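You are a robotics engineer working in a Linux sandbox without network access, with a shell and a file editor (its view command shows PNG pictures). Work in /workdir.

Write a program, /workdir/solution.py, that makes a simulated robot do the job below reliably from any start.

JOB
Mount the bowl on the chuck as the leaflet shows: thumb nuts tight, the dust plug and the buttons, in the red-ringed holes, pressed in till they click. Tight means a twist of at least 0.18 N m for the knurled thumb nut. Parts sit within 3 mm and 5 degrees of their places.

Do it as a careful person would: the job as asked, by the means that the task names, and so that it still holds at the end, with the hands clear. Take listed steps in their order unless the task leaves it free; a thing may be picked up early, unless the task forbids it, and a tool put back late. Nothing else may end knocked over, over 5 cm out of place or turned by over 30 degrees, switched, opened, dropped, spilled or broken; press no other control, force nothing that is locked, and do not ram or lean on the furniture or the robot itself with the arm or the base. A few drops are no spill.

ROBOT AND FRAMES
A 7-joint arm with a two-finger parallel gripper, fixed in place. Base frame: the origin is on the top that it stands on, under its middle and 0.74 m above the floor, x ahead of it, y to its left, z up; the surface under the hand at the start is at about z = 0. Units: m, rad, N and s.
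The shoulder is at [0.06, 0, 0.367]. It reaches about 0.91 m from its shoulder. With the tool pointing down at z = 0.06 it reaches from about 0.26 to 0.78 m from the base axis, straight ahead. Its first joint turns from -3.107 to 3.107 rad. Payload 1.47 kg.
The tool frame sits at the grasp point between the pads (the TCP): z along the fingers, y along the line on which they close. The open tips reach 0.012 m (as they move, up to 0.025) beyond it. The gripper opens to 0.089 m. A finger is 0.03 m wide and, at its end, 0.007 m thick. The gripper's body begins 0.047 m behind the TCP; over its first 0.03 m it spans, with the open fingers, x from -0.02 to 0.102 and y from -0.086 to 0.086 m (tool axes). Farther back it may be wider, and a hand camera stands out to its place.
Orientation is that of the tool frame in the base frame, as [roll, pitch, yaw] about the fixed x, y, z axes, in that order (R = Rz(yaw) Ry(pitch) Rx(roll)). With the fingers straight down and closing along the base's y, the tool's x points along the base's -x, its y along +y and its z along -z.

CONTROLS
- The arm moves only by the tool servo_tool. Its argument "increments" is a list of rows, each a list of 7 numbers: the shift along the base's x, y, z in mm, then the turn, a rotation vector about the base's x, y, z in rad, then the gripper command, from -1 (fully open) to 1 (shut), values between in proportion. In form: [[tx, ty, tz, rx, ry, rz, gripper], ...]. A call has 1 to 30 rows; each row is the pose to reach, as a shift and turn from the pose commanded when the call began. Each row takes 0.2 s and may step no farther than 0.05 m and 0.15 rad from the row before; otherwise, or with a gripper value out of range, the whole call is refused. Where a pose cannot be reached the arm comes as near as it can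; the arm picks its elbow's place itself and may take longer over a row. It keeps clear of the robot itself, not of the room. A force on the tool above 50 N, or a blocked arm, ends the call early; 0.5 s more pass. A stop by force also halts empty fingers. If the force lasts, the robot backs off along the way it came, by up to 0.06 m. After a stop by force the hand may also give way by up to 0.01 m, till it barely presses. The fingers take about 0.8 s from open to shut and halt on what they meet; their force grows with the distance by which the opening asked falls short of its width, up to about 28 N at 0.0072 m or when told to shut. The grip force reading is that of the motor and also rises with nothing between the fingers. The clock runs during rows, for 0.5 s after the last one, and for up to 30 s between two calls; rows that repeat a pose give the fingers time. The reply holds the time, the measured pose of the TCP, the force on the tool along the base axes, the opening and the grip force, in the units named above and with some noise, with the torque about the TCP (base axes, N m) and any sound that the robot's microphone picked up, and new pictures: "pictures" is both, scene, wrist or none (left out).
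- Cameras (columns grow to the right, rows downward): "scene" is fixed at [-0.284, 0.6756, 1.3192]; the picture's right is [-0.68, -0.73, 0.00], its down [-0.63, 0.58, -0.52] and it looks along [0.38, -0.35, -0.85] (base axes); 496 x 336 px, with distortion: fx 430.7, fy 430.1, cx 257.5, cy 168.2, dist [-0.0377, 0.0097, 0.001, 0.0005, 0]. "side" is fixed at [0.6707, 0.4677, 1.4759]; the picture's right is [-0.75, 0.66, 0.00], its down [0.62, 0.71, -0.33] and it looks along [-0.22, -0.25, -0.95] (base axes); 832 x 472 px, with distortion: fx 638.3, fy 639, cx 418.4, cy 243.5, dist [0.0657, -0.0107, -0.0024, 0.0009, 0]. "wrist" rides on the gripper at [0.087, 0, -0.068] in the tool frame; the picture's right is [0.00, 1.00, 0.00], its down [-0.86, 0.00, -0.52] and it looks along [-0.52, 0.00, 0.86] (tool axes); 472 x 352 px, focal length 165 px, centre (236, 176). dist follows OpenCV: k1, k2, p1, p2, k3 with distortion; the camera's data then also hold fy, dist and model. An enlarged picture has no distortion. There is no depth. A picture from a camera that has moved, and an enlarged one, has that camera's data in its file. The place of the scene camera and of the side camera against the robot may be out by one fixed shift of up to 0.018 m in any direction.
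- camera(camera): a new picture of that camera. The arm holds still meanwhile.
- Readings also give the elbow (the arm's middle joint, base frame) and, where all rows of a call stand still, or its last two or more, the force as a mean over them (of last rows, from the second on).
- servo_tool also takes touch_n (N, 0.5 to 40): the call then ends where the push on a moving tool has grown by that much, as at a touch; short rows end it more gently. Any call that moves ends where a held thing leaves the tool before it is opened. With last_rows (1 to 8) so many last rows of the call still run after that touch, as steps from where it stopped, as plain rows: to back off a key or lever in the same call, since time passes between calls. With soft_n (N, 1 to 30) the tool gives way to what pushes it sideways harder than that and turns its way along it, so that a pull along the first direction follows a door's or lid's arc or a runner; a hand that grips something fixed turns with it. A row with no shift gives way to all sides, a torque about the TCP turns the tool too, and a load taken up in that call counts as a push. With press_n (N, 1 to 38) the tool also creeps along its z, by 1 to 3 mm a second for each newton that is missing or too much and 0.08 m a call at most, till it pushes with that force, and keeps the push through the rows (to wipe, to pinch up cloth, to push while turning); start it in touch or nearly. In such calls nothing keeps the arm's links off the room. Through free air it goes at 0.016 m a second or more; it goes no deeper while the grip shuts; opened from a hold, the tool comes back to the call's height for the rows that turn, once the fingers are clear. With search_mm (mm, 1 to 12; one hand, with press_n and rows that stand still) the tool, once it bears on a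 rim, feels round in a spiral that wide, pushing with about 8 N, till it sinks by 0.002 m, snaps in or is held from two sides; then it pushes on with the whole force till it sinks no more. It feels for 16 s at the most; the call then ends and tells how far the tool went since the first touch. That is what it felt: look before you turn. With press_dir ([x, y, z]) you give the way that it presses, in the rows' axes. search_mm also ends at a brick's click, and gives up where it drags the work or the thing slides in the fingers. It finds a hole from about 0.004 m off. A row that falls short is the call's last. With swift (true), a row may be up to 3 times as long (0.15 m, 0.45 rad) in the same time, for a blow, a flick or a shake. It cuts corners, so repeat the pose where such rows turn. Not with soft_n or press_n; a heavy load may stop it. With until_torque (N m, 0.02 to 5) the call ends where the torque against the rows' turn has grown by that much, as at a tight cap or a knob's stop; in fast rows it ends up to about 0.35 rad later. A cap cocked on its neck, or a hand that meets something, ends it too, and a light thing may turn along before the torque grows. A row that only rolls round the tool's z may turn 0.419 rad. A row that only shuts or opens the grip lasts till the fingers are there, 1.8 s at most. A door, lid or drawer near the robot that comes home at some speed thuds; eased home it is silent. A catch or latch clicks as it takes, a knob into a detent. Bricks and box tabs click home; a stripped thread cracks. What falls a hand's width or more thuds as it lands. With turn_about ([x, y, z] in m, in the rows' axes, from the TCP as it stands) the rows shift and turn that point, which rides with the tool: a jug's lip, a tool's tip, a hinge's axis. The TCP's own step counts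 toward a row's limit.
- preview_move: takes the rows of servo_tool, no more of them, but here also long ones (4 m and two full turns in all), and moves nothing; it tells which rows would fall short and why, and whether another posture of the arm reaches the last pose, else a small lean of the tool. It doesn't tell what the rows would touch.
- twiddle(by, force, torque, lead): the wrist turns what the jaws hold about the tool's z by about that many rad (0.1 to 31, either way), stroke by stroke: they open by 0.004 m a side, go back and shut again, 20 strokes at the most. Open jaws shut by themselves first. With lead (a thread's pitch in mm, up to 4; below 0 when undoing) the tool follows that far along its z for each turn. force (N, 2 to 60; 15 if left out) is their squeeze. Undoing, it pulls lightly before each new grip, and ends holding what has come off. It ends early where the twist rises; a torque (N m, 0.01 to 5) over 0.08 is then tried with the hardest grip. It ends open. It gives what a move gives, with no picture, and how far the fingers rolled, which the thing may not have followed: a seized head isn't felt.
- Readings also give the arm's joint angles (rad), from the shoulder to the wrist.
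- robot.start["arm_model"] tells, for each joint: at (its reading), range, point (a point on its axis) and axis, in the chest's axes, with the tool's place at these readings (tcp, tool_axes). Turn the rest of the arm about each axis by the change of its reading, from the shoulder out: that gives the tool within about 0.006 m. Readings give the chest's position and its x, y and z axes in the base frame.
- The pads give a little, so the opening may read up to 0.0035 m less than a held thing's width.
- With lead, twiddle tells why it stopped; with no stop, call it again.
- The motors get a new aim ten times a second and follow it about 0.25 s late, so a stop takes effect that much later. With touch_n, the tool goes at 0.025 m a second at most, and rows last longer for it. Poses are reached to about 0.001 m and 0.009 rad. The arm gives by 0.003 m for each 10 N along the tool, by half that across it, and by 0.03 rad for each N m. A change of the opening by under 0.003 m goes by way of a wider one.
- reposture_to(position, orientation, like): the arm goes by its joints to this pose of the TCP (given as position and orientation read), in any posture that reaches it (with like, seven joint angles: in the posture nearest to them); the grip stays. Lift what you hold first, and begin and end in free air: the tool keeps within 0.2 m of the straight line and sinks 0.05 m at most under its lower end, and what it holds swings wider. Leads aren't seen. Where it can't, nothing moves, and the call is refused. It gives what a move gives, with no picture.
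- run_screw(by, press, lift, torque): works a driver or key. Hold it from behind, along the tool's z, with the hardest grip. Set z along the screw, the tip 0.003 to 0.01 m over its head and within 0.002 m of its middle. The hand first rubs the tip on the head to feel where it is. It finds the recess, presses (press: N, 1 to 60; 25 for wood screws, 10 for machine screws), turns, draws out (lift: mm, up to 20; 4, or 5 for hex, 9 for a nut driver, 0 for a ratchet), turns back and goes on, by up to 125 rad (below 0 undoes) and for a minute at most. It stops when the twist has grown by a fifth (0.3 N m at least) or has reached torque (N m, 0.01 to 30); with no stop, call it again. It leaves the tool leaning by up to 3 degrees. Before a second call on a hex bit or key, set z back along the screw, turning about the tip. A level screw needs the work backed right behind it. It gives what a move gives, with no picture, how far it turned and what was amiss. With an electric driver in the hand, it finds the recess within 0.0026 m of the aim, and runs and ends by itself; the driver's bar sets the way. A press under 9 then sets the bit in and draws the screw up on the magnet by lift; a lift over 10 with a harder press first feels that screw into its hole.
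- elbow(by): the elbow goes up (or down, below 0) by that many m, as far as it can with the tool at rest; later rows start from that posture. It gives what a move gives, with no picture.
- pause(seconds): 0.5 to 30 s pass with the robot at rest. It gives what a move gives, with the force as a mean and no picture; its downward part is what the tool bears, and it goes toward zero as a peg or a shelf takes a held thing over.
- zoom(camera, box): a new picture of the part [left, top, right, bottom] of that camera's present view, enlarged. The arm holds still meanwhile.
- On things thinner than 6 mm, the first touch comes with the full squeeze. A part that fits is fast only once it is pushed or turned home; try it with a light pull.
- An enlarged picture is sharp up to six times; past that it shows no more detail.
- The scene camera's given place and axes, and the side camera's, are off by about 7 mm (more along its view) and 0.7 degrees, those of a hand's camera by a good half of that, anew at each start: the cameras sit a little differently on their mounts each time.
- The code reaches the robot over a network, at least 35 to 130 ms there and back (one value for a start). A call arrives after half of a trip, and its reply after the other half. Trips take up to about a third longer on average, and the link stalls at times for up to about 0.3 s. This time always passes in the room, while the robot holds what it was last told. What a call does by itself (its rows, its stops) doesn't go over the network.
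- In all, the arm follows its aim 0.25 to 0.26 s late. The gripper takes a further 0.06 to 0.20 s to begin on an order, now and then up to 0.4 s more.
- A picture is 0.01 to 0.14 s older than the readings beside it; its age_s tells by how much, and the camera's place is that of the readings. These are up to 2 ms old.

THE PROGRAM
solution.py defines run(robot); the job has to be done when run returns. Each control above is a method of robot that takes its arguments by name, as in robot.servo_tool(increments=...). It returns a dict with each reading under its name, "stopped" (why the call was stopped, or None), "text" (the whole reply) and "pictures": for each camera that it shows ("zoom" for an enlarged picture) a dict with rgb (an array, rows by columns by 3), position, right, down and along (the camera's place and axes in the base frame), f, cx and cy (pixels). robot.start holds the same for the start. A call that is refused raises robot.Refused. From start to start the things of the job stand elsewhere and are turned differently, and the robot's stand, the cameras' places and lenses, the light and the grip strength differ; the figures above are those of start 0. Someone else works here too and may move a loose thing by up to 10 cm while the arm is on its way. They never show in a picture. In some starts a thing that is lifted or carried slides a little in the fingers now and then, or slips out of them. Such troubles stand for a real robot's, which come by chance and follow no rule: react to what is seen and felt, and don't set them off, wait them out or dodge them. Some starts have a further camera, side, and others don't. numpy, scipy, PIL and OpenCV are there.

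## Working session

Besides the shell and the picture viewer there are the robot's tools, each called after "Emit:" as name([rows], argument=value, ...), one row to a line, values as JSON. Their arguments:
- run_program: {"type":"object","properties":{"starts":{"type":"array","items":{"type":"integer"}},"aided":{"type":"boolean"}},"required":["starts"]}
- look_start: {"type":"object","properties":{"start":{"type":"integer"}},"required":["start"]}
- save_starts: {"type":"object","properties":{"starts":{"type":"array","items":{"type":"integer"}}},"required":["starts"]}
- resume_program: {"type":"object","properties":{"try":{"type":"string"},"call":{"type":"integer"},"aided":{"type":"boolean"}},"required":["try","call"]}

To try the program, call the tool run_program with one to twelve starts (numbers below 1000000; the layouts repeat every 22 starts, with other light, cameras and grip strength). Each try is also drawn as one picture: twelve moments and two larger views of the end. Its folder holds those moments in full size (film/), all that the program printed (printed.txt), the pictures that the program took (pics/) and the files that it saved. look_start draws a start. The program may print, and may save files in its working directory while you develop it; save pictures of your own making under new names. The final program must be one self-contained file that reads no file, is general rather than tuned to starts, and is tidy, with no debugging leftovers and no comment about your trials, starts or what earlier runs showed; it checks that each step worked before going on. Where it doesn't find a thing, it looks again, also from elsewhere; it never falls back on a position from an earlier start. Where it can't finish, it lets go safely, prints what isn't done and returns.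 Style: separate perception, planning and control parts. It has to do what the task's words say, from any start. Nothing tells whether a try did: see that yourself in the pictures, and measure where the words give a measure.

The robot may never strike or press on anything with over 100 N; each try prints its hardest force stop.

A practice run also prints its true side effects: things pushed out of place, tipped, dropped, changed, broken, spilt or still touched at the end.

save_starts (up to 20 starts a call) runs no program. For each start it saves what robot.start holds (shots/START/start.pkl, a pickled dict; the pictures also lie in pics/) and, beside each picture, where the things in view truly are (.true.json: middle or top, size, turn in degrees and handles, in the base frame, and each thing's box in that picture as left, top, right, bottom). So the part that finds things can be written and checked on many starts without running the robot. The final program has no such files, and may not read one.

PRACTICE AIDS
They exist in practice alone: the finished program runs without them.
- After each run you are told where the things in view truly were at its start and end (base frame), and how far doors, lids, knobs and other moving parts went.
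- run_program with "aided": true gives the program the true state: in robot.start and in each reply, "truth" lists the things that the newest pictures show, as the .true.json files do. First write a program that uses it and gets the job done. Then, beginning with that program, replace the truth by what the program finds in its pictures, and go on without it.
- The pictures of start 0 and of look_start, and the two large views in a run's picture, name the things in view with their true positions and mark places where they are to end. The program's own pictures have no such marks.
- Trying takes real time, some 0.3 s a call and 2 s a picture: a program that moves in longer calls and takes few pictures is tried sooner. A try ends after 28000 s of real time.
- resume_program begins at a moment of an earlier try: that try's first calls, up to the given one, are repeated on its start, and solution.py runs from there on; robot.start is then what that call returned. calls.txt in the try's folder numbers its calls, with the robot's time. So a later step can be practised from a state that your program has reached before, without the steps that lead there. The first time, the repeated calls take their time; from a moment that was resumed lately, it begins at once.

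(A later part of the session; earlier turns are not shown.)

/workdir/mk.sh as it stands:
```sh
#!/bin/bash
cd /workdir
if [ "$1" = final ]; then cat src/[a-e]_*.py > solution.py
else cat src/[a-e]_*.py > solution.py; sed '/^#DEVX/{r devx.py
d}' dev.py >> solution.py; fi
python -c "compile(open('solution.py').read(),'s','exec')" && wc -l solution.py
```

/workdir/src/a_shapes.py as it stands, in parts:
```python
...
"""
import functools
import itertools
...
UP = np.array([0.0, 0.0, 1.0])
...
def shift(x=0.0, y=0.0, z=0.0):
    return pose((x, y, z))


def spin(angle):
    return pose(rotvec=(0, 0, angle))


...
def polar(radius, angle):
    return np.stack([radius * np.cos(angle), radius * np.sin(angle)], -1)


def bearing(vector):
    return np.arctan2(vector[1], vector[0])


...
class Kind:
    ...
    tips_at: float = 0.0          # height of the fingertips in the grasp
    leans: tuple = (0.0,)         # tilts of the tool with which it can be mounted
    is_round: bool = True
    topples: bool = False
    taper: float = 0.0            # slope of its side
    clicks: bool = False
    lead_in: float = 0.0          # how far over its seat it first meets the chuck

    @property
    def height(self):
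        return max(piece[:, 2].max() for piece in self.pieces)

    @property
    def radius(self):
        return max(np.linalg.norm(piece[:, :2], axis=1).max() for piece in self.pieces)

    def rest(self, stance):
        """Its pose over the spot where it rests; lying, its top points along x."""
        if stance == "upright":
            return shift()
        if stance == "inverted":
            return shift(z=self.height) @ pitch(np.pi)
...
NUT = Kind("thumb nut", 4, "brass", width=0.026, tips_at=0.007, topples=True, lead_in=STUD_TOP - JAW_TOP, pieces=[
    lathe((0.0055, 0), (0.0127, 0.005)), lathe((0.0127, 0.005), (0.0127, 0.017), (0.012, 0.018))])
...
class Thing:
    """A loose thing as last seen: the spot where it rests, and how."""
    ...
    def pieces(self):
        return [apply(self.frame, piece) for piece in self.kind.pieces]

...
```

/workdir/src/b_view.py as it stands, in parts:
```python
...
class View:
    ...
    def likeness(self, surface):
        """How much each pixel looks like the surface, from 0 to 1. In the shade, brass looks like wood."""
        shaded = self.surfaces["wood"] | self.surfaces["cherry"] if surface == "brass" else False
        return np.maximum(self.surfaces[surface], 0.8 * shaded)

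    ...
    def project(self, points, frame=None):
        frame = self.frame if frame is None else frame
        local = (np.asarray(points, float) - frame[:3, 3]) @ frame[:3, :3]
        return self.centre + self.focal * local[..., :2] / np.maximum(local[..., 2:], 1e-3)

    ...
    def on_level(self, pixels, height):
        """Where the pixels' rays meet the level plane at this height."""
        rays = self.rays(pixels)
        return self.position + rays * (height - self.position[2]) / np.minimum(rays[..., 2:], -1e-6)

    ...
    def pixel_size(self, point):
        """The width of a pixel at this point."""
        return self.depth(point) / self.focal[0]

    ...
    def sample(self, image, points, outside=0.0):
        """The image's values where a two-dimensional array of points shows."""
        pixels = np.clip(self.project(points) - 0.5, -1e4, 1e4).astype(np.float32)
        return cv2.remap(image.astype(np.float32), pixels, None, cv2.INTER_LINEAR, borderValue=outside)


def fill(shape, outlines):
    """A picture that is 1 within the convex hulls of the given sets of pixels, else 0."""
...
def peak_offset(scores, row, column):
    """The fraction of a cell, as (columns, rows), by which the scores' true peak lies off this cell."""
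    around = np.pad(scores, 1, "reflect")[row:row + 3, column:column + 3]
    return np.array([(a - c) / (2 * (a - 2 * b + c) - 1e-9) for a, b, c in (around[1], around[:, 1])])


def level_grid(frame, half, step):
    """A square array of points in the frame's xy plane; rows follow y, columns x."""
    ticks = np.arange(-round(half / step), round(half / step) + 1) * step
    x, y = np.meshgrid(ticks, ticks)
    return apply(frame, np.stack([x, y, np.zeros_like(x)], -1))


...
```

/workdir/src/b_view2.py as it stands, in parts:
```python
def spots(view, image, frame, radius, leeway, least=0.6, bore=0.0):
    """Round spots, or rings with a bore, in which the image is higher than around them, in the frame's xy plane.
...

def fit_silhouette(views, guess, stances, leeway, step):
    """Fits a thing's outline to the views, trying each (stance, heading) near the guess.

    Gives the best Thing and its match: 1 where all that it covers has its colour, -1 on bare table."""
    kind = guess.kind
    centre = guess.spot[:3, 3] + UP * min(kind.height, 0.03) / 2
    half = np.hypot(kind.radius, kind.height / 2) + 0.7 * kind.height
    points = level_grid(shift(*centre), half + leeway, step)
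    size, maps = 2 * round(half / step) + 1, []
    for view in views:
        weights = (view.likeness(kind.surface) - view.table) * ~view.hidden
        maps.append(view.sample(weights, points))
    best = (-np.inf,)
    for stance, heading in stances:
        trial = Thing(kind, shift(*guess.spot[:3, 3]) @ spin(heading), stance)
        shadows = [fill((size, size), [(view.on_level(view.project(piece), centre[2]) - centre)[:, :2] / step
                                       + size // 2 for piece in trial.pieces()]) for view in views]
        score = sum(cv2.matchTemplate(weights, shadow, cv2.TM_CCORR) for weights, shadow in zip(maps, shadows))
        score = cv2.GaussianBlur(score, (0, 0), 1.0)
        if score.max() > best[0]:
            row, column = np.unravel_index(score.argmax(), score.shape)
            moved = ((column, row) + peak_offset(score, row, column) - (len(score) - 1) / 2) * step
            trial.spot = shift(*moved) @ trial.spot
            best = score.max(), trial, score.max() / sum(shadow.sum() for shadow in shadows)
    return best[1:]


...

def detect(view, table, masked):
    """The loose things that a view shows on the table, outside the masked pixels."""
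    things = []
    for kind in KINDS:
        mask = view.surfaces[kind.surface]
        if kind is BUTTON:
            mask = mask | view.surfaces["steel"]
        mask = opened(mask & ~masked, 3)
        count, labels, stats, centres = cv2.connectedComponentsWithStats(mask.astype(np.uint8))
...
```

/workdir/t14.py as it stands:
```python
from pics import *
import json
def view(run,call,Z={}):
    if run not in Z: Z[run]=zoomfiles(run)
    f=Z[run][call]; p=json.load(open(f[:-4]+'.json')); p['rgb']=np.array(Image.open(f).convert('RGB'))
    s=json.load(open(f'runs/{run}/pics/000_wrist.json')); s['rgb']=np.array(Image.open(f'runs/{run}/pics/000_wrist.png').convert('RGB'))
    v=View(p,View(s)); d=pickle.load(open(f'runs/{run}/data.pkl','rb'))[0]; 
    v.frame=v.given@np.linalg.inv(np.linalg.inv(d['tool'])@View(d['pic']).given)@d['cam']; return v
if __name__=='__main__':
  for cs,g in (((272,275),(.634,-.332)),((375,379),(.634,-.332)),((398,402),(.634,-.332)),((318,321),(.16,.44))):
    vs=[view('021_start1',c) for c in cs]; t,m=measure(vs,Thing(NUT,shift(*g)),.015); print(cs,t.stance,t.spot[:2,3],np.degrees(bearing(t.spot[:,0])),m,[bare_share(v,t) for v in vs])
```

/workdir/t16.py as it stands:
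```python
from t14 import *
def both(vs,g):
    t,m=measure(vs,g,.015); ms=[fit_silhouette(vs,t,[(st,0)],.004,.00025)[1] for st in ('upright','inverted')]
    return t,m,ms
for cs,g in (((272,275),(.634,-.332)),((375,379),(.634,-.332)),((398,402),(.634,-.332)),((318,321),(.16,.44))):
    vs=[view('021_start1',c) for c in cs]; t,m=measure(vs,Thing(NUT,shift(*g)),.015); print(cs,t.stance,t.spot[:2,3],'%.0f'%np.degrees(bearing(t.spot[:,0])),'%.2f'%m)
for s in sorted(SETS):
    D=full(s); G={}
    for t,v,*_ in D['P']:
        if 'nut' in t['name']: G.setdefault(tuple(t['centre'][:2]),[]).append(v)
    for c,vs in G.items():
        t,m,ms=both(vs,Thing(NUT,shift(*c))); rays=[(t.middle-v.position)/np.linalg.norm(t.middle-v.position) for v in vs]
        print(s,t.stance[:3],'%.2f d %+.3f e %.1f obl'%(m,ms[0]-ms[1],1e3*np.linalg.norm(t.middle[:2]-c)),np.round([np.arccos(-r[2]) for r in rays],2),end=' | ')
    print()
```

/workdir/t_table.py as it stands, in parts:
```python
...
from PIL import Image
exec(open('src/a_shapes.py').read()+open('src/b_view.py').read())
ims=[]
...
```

```bash
cd /workdir && python - <<'E'
def sub(f,a,b):
    s=open(f).read(); assert s.count(a)==1,(f,a,s.count(a)); open(f,'w').write(s.replace(a,b))
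def between(f,a,b,new):
    s=open(f).read(); i=s.index(a); j=s.index(b,i); open(f,'w').write(s[:i]+new+s[j:])
B='src/b_view2.py'
between(B,'def fit_silhouette','def detect','''Fit = collections.namedtuple("Fit", "thing area match")


def fit_silhouette(views, guess, stance, headings, leeway, step):
    """Fits a thing's outline to the views, trying each heading at all places near the guess.

    The fit's match is 1 where all that the outline covers has the thing's colour, and -1 on the bare table;
    its area is the match times the outline's area."""
    kind = guess.kind
    centre = guess.spot[:3, 3] + UP * min(kind.height, 0.03) / 2
    half = np.hypot(kind.radius, kind.height / 2) + 0.7 * kind.height
    points = level_grid(shift(*centre), half + leeway, step)
    size, fits = 2 * round(half / step) + 1, []
    maps = [view.sample((view.likeness(kind.surface) - view.table) * ~view.hidden, points) for view in views]
    for heading in headings:
        trial = Thing(kind, shift(*guess.spot[:3, 3]) @ spin(heading), stance)
        shadows = [fill((size, size), [(view.on_level(view.project(piece), centre[2]) - centre)[:, :2] / step
                                       + size // 2 for piece in trial.pieces()]) for view in views]
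        score = sum(cv2.matchTemplate(weights, shadow, cv2.TM_CCORR) for weights, shadow in zip(maps, shadows))
        score = cv2.GaussianBlur(score, (0, 0), 1.0)
        row, column = np.unravel_index(score.argmax(), score.shape)
        trial.spot = shift(*((column, row) + peak_offset(score, row, column) - (len(score) - 1) / 2) * step) @ trial.spot
        fits.append(Fit(trial, score.max() * step ** 2, score.max() / sum(shadow.sum() for shadow in shadows)))
    return max(fits, key=lambda fit: fit.area)


def measure(views, guess, leeway, fine=True):
    """Finds the place and the stance of a thing near the guess; gives a Thing and its match."""
    kind, step = guess.kind, guess.kind.radius / 25
    circle = np.radians(np.arange(0, 360, 10))
    fits = [fit_silhouette(views, guess, "upright", [0] if kind.is_round else circle, leeway, step)]
    if kind.topples:
        lying = fit_silhouette(views, guess, "lying", circle[::2], leeway, step)
        fits += [lying, fit_silhouette(views, lying.thing, "lying", [lying.thing.heading + np.pi], 0.005, step)]
        if kind is not NUT:
            fits.append(fit_silhouette(views, guess, "inverted", [0], leeway, step))

    def refined(fit):
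        for spread in (0.17, 0.04) if fine else (0.09,):
            thing = fit.thing
            turns = np.zeros(1) if kind.is_round and thing.stance != "lying" else np.linspace(-spread, spread, 7)
            fit = fit_silhouette(views, thing, thing.stance, thing.heading + turns, 6 * step,
                                 min(step / 2, 0.0005) if fine else step)
        return fit

    most = max(fit.area for fit in fits)
    thing, _, match = max((refined(fit) for fit in fits if fit.area >= most - 0.1 * abs(most)), key=lambda fit: fit.area)
    if kind is NUT and thing.stance == "upright" and fine and shows_cone(views, thing):
        thing, _, match = refined(Fit(replace(thing, stance="inverted"), 0, 0))
    thing.blur = min(view.pixel_size(thing.middle) for view in views)
    return thing, match


def shows_cone(views, nut):
    """Whether a standing nut has its cone up: seen aslant, the table then shows closer behind its bore."""
    shares = []
    for view in views:
        bores = spots(view, -view.light, nut.spot @ shift(z=NUT.height), 0.0036, 0.005, 0.5)
        sight = nut.middle - view.position
        if bores and np.linalg.norm(sight[:2]) > 0.35 * abs(sight[2]):
            behind = bores[0][1] + np.c_[polar(0.011, bearing(sight) + np.linspace(-0.5, 0.5, 9)), np.zeros(9)]
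            shares.append(view.sample(view.table, behind[None]).mean())
    return bool(shares) and np.mean(shares) > 0.5


''')
sub('src/a_shapes.py','import functools','import collections\nimport functools')
sub('src/a_shapes.py','''    @property
    def middle(self):''','''    @property
    def heading(self):
        return bearing(self.spot[:, 0])

    @property
    def middle(self):''')
E
sed -i "s/; ms=\[fit_sil.*/; ms=[0,0]/" t16.py; python t16.py | sed 's/ d +0.000//g'; python t4.py | grep -v -e start| cut -c1-62 | awk '{k=$1; n[k]++; for(i=1;i<=NF;i++) {if($i=="tilt")st[k" "$(i+1)" "$(i+2)]++; if($i=="e"){e=sqrt($(i+1)^2+$(i+2)^2); if(e>m[k])m[k]=e; s[k]+=e}}} END{for(k in n) print k,n[k],s[k]/n[k],m[k]; for(k in st) print k,st[k]}'; ./mk.sh
```

```text
(272, 275) lying [ 0.6367 -0.3342] -67 0.84
(375, 379) lying [ 0.6327 -0.3289] 114 0.81
(398, 402) lying [ 0.6328 -0.3287] 114 0.82
(318, 321) upright [0.1613 0.4407] 0 0.80
0 upr 0.86 e 0.5 obl [0.02] | 0 upr 0.86 e 0.3 obl [0.02 0.19] | 
1 upr 0.90 e 0.9 obl [0.04 0.52] | 1 upr 0.90 e 0.8 obl [0.04 0.53] | 
2 upr 0.88 e 0.1 obl [0.04 0.53] | 2 upr 0.88 e 0.3 obl [0.04 0.52] | 
4 upr 0.90 e 0.4 obl [0.05 0.51] | 4 upr 0.89 e 0.8 obl [0.05 0.51] | 
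5 upr 0.90 e 0.5 obl [0.06 0.53] | 5 upr 0.89 e 0.6 obl [0.06 0.53] | 
6 upr 0.68 e 0.5 obl [0.26] | 6 upr 0.89 e 0.5 obl [0.04] | 
7 upr 0.87 e 0.4 obl [0.06 0.52] | 7 upr 0.89 e 0.5 obl [0.06 0.53] | 
10 upr 0.90 e 0.3 obl [0.04 0.51] | 10 upr 0.88 e 1.0 obl [0.04 0.09] | 
12 upr 0.87 e 0.5 obl [0.05] | 12 upr 0.86 e 0.6 obl [0.05 0.51] | 
14 upr 0.88 e 0.5 obl [0.03 0.52] | 14 upr 0.87 e 0.3 obl [0.04 0.08] | 
16 upr 0.89 e 0.5 obl [0.06 0.51] | 16 upr 0.89 e 0.8 obl [0.06 0.52] | 
jaw 22 0.490231 1.41421
thumb 22 0.520669 1.02956
dust 11 0.677748 1.34536
bowl 11 0.774635 1.44222
button 30 0.63397 1.56525
dust 0 upright 10
jaw 0 upright 22
dust 90 lying 1
button 180 inverted 4
thumb 0 upright 22
bowl 0 upright 11
button 87 lying 4
button 0 upright 22
1848 solution.py
```

```bash
cd /workdir && ls && wc -l src/* && cat mk.sh && cat src/e_job.py
```

```text
ba0.py
ba1.py
col0.py
dev.py
devx.py
dset.py
exp1.py
exp2.py
exp3.py
explib.py
geo.py
kin0.py
kinv.py
kinv2.py
lay.py
lg.sh
meas1.py
mk.sh
mont.py
mosaic0.py
pics
pics.py
runs
shots
solution.py
src
start0
t1.py
t10.py
t11.py
t12.py
t13.py
t14.py
t15.py
t16.py
t2.py
t3.py
t4.py
t5.py
t6.py
t7.py
t8.py
t9.py
t_plan.py
t_table.py
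tmp
  313 src/a_shapes.py
  170 src/b_view.py
  290 src/b_view2.py
  225 src/c_plan.py
  252 src/c_plan2.py
  130 src/d_arm.py
  376 src/e_job.py
 1756 total
#!/bin/bash
cd /workdir
if [ "$1" = final ]; then cat src/[a-e]_*.py > solution.py
else cat src/[a-e]_*.py > solution.py; sed '/^#DEVX/{r devx.py
d}' dev.py >> solution.py; fi
python -c "compile(open('solution.py').read(),'s','exec')" && wc -l solution.py


class Handler:
    """Looks for parts, takes them and puts them down."""

    SURVEY_HEIGHT = 0.34

    def __init__(self, robot):
        self.arm = Arm(robot)
        self.eye = Eye(robot, self.arm)
        self.start_views = [View(picture) for picture in robot.start["pictures"].values()]
        self.scene = Scene(TableMap(self.start_views), [cylinder(shift(), 1.5, 0, 0.27)])
        self.planner = Planner(self.arm.chain, self.scene)
        self.hold = None

    # Getting about

    def travel(self, ways):
        """Goes to the beginning of the best way that can be got to, and gives that way, or None."""
        tried = []
        for way in ways:
            if len(tried) == 6:
                break
            if any(Router.length(way.posture, posture) < 0.15 for posture in tried):
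                continue
            tried.append(way.posture)
            balls = self.hold.balls() if self.hold else hand_balls(FULL_OPENING)
            route = self.planner.route(self.arm.posture, way.posture, balls)
            if route and all(self.check_grip() and self.arm.swing(posture) for posture in route):
                self.check_grip()
                return way
        return None

    def check_grip(self):
        if self.hold and not self.arm.holds(self.hold.width):
            raise Setback(f"the {self.hold.kind.name} is not in the fingers")
        return True

    def face(self, point, distance, without=None, unlike=None):
        """Brings the camera to where it sees a point; tells whether it could."""
        self.arm.open_to(FULL_OPENING)
        return self.travel(self.planner.viewpoints(point, distance, self.arm.posture, without, unlike)) is not None

    # Looking

    def survey(self, side=-1):
        """Sweeps the camera round over the table; gives the views."""
        views = []
        for azimuth in np.radians(np.arange(-125, 150, 25)):
            point = ARM_FOOT + polar(0.36, azimuth)
            tool = shift(*point, self.SURVEY_HEIGHT) @ tool_down(azimuth + side * np.pi / 2, 0.15)
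            if self.scene.table.inside(point) > -0.03:
                if self.travel(self.planner.followable([Way(tool[None], 0)], self.arm.posture, hand_balls(FULL_OPENING))):
                    views += self.eye.halves()
        return views

    def learn_scene(self):
        """Finds the table, the leaflet, the chuck and the loose things; gives the chuck's frame."""
        self.arm.rise_to(self.SURVEY_HEIGHT + 0.01, step=0.03)
        views = []
        for side in (-1, 1):
            views += self.survey(side)
            table = self.scene.table = TableMap(self.start_views + views)
            middle, leaflet = find_chuck(views, table), find_leaflet(views, table)
            if middle is None or leaflet is None:
                continue
            self.scene.fixed = leaflet_solids(leaflet) + [cylinder(shift(*middle), BOARD_RADIUS, 0, STUD_TOP)]
            views += self.circle(np.r_[middle, BOARD_TOP])
            fit = calibrate(views, middle)
            if fit is not None:
                chuck, self.eye.seat = fit
                self.scene.fixed = leaflet_solids(leaflet) + chuck_solids(chuck)
                for view in views:
                    self.scene.note(self.eye.corrected(view))
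                return chuck
        raise Stuck("the chuck or the leaflet was not found")

    def circle(self, middle):
        """Views of the chuck with the hand turned many ways."""
        views, outward = [], bearing(middle[:2] - ARM_FOOT)
        for turn, tilt, ray, distance in ((-2.2, 0, 0.15, 0.3), (-1.1, 0.35, 0.15, 0.27), (0, 0, 0.15, 0.28),
                                          (1.1, -0.2, 0.15, 0.3), (2.2, 0.2, 0.15, 0.3), (2.8, 0, 0.15, 0.25)):
            tool = aimed_at(middle, outward + turn, tilt, ray, distance)
            if self.travel(self.planner.followable([Way(tool[None], 0)], self.arm.posture, hand_balls(FULL_OPENING))):
                views.append(self.eye.close_up(middle, 0.16))
        return views

    def look_round(self, point, distance=0.28):
        if self.face(point, distance):
            self.scene.note(self.eye.close_up(point, 0.2))

    def search(self, kind):
        """Looks for more parts of a kind: where the table is yet unseen, then all over it again."""
        for side in (None, 1, -1):
            if side is not None:
                self.scene.table.bare[:] = False
                for view in self.survey(side):
                    self.scene.note(view)
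            points, looked = self.scene.table.points, np.zeros_like(self.scene.table.bare)
            for _ in range(12):
                if self.scene.loose(kind):
                    return
                depth = cv2.distanceTransform((self.scene.unseen() & ~looked).astype(np.uint8), cv2.DIST_L2, 3)
                if not depth.any():
                    break
                point = points[np.unravel_index(depth.argmax(), depth.shape)]
                looked |= np.linalg.norm(points - point, axis=-1) < 0.07
                self.look_round(point + 0.01 * UP)
        if not self.scene.loose(kind):
            raise Stuck(f"no further {kind.name} was found")

    def inspect(self, thing):
        """Looks at a part and its neighbours from two sides, and notes just how they stand."""
        kind, middle, wide, close, sight = thing.kind, thing.middle, [], [], None
        for _ in range(2):
            if not self.face(middle, 0.17 + 0.8 * kind.radius, thing, sight):
                break
            wide.append(self.eye.close_up(middle, 0.13 + 0.5 * kind.radius))
            self.scene.note(wide[-1])
            if thing not in self.scene.things:
                raise Setback(f"the {kind.name} is not where it was")
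            close.append(self.eye.close_up(thing.middle, 0.035 + kind.radius))
            sight = (middle - close[-1].position) / np.linalg.norm(middle - close[-1].position)
        if not close:
            raise Setback(f"the {kind.name} cannot be looked at")
        found, match = measure(close, thing, 0.015)
        if match < (0.4 if kind.topples else 0.7):
            self.scene.things.remove(thing)
            raise Setback(f"what was taken for a {kind.name} is none")
        thing.adopt(found)
        for other in self.scene.things:
            if other is not thing and other.blur > 0.0005 and np.linalg.norm(other.middle - thing.middle) < 0.1 + other.kind.radius:
                found, match = measure(wide, other, 0.012, fine=False)
                if match > (0.4 if other.kind.topples else 0.62):
                    other.adopt(found)

    # Taking and leaving

    def take(self, thing, seat):
        """Takes an inspected part, for its seat or to put it down in a better way."""
        arm, ways = self.arm, self.planner.take(thing, seat, self.arm.posture)
        can_leave = functools.cache(lambda hold: hold.ends == "seated" or bool(self.planner.put_down(thing, hold, arm.posture)))
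        way = self.travel(way for way in ways if can_leave(way.hold))
        if way is None:
            raise Setback(f"the {thing.kind.name} cannot be reached")
        hover, near, goal, aside, away = way.poses
        arm.open_to(way.opening)
        if bare_share(self.eye.close_up(thing.middle, 0.035 + thing.kind.radius), thing) > 0.15:
            raise Setback(f"the {thing.kind.name} is not where it was")
        if not (arm.move(near, touch_n=5) and arm.move(goal, 0.005, touch_n=4)):
            arm.move(near, 0.01)
            arm.move(hover)
            raise Setback(f"the fingers could not get round the {thing.kind.name}")
        arm.shut()
        self.scene.things.remove(thing)
        self.hold = replace(way.hold, tool=way.hold.tool @ np.linalg.inv(goal) @ arm.tool)
        if not arm.holds(way.hold.width):
            self.hold = None
            arm.open_to(way.opening)
        arm.move(aside, 0.005)
        arm.move(away, 0.012)
        if self.hold is None:
            raise Setback(f"the fingers did not close on the {thing.kind.name} as they should")
        self.check_grip()

    def has_slid(self):
        """Looks at the held part, and notes how it sits in the fingers if that has changed."""
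        kind, tool = self.hold.kind, self.arm.tool
        frame = tool @ np.linalg.inv(self.hold.tool)
        view = self.eye.close_up(apply(frame, (0, 0, kind.height / 2)), 1.1 * kind.radius + 0.012)
        found = round_part_in_hand(view, kind, tool, frame) if kind.is_round else jaw_in_hand(view, tool, frame)
        if found is None:
            return False
        move, turn = pose_gap(frame, found)
        if np.linalg.norm(move) < 0.0012 and np.linalg.norm(turn) < 0.035:
            return False
        self.hold = replace(self.hold, tool=np.linalg.inv(found) @ tool)
        return True

    def carry(self, plan):
        """Carries the held part to the beginning of the best of the planned ways; gives that way, or None."""
        for _ in range(4):
            way = self.travel(plan())
            if way is None or not self.has_slid():
                break
        return way

    def put_down(self, thing):
        """Puts the held part on a free spot of the table; gives it as it should then stand."""
        arm = self.arm
        if self.hold.ends == "seated":
            self.hold = replace(self.hold, ends="upright")
        way = self.carry(lambda: self.planner.put_down(thing, self.hold, arm.posture))
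        if way is None:
            raise Stuck(f"there is no way to put the {thing.kind.name} down")
        hover, near, goal, aside, away = way.poses
        if arm.move(near, touch_n=4) and arm.move(shift(z=0.003) @ goal, 0.005, touch_n=3):
            arm.move(shift(z=-0.005) @ goal, 0.0005, touch_n=1.5)
        self.check_grip()
        self.let_go(way.opening)
        placed = replace(way.thing, blur=0.002, failures=thing.failures, moves=thing.moves + (way.thing.stance == thing.stance))
        self.scene.things.append(placed)
        arm.move(aside, 0.008)
        arm.move(away)
        return placed

    def let_go(self, opening):
        self.arm.open_to(opening)
        self.hold = None


class Job(Handler):
    """The leaflet's steps."""

    def run(self):
        self.chuck = self.learn_scene()
        self.seats = seats_on(self.chuck)
        self.clear_round_chuck()
        for seat in self.seats:
            if seat.kind is BUTTON and self.scene.mounted[-1].kind is NUT:
                self.find_red_holes()
            self.mount(seat)

    def clear_round_chuck(self):
        """Moves away the small parts that would be hard to get at once the jaws are on."""
        for kind, seat in ((NUT, self.seats[5]), (BUTTON, self.seats[9])):
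            for thing in self.scene.loose(kind):
                if np.linalg.norm(thing.spot[:2, 3] - self.chuck[:2, 3]) > 0.2 or thing not in self.scene.things:
                    continue
                try:
                    self.inspect(thing)
                    self.scene.mounted = self.seats[:-1]
                    ways = self.planner.take(thing, seat, self.arm.posture)
                    self.scene.mounted = []
                    if not ways or ways[0].cost > 4:
                        self.take(thing, None)
                        self.put_down(thing)
                except Setback as setback:
                    self.recover(thing, setback)

    def mount(self, seat):
        kind, thing = seat.kind, None
        for _ in range(14):
            try:
                if not self.scene.loose(kind):
                    self.search(kind)
                if thing not in self.scene.things:
                    thing = min(self.scene.loose(kind), key=lambda thing: (
                        thing.failures, np.linalg.norm(thing.spot[:2, 3] - self.chuck[:2, 3])))
                self.inspect(thing)
                self.take(thing, seat)
                if self.hold.ends == "seated":
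                    return self.fit(seat)
                thing = self.put_down(thing)
            except Setback as setback:
                self.recover(thing, setback)
                thing = None
        raise Stuck(f"a {kind.name} could not be mounted")

    def recover(self, thing, setback):
        thing.failures += 1
        place = self.arm.tool[:3, 3] * (1, 1, 0) if self.hold else thing.spot[:3, 3]
        if self.hold and self.arm.holds(self.hold.width):
            self.arm.rise_to(0.2)
            self.put_down(thing)
            return
        self.hold = None
        self.arm.rise_to(0.13)
        self.look_round(place + 0.01 * UP)

    def find_red_holes(self):
        """Puts the buttons' seats into the red rings, and the bowl's in the middle of them."""
        jaws, buttons = ([seat for seat in self.seats if seat.kind is kind] for kind in (JAW, BUTTON))
        for jaw, pair in zip(jaws, zip(buttons[::2], buttons[1::2])):
            for button, ring in zip(pair, self.look_at_rings(jaw)):
                button.spot = shift(*ring - BUTTON_PIN * UP)
        self.seats[-1].spot[:2, 3] = np.mean([button.spot[:2, 3] for button in buttons], 0)

    def look_at_rings(self, jaw):
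        """The middles of the red rings of a jaw on its seat."""
        middle, sight = apply(jaw.frame, RED_HOLES.mean(0)), None
        for _ in range(3):
            if not self.face(middle, 0.15, jaw, sight):
                break
            view = self.eye.close_up(middle, 0.05)
            rings = red_rings(view, jaw.frame, 0.004)
            if all(ring is not None for ring in rings):
                return rings
            sight = (middle - view.position) / np.linalg.norm(middle - view.position)
        raise Setback("the jaw's red rings are not where they belong")

    def insert(self, kind, goal):
        """Lowers the held part onto its stud or into its hole; tells whether it went in."""
        arm, clicks = self.arm, self.arm.clicks

        def left():
            self.check_grip()
            return arm.tool[2, 3] - goal[2, 3]

        if not arm.move(shift(z=kind.lead_in + 0.004) @ goal, 0.005, touch_n=4):
            return False
        arm.move(shift(z=-0.004) @ goal, 0.001, touch_n=3)
        if kind is NUT:
            if left() > kind.lead_in - 0.001:
                arm.feel_for_hole(8, 3)
            return left() < kind.lead_in + 0.001
        within = 0.55 * kind.lead_in if kind.clicks else 0.003
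        for _ in range(2):
            if left() > within and arm.clicks == clicks:
                arm.feel_for_hole(8 if kind is BOWL else 12, 4)
        if kind.clicks and left() < within and arm.clicks == clicks:
            arm.move(shift(z=-0.008) @ goal, 0.001, touch_n=20)
        return left() < within or arm.clicks > clicks

    def tighten(self, goal):
        """Screws the held nut down, with the tool no lower than at the goal; tells whether it got tight."""
        self.hold = None
        for torque in (0.25,) * 5 + (0.21,) * 2:
            following = self.arm.tool[2, 3] > goal[2, 3] + 0.001
            stopped = self.arm.twiddle(31, 1000 * THREAD_PITCH if following else 0.1, torque)["stopped"]
            if stopped:
                return "torque" in stopped
        return False

    def press_top(self, seat, force):
        """Presses on a mounted part with the shut fingertips; gives how far it stands over its seat."""
        arm, top = self.arm, seat.frame[2, 3] + seat.kind.height
        arm.shut()
        goal = shift(*seat.frame[:2, 3], top + tip_reach(0)) @ tool_down(bearing(arm.tool[:, 0]))
        start = shift(z=arm.aim[2, 3] - goal[2, 3]) @ goal
        arm.move(start)
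        if arm.move(shift(z=0.004) @ goal, 0.005, touch_n=4):
            arm.move(shift(z=-0.002 - 0.0004 * force) @ goal, 0.001, touch_n=force)
        excess = arm.tool[2, 3] - goal[2, 3]
        arm.move(start, 0.015)
        return excess

    def fit(self, seat):
        """Brings the held part to its seat, makes it fast there, and checks that it is."""
        arm, kind, clicks = self.arm, seat.kind, self.arm.clicks
        for _ in range(2):
            way = self.carry(lambda: self.planner.seat(seat, [self.hold], arm.posture))
            if way is None:
                raise Setback(f"the {kind.name} cannot be brought over its seat")
            if self.insert(kind, way.poses[2]):
                break
            arm.move(shift(z=way.poses[4][2, 3] - arm.aim[2, 3]) @ arm.aim, 0.004)
        else:
            raise Setback(f"the {kind.name} does not go onto its seat")
        if kind is NUT and not self.tighten(way.poses[2]):
            raise Stuck("the thumb nut does not get tight")
        self.let_go(kind.width + 0.008 if kind is NUT else way.opening)
        arm.move(shift(z=0.025) @ arm.aim, 0.008)
        arm.rise_to(way.poses[4][2, 3], 0.03)
        if kind is NUT and abs(self.press_top(seat, 3)) > 0.0015:
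            raise Stuck("the thumb nut is not down on its jaw")
        if kind.clicks and arm.clicks == clicks:
            self.press_top(seat, 30)
            if arm.clicks == clicks:
                raise Stuck(f"the {kind.name} does not click")
        self.confirm(seat)
        self.scene.mounted.append(seat)

    def confirm(self, seat):
        if seat.kind is JAW:
            self.look_at_rings(seat)
        else:
            self.arm.open_to(FULL_OPENING)
            coverage(self.eye.close_up(seat.middle, 0.02 + seat.kind.radius), seat)


def run(robot):
    try:
        Job(robot).run()
    except Stuck as trouble:
        print("Not done:", trouble)
```

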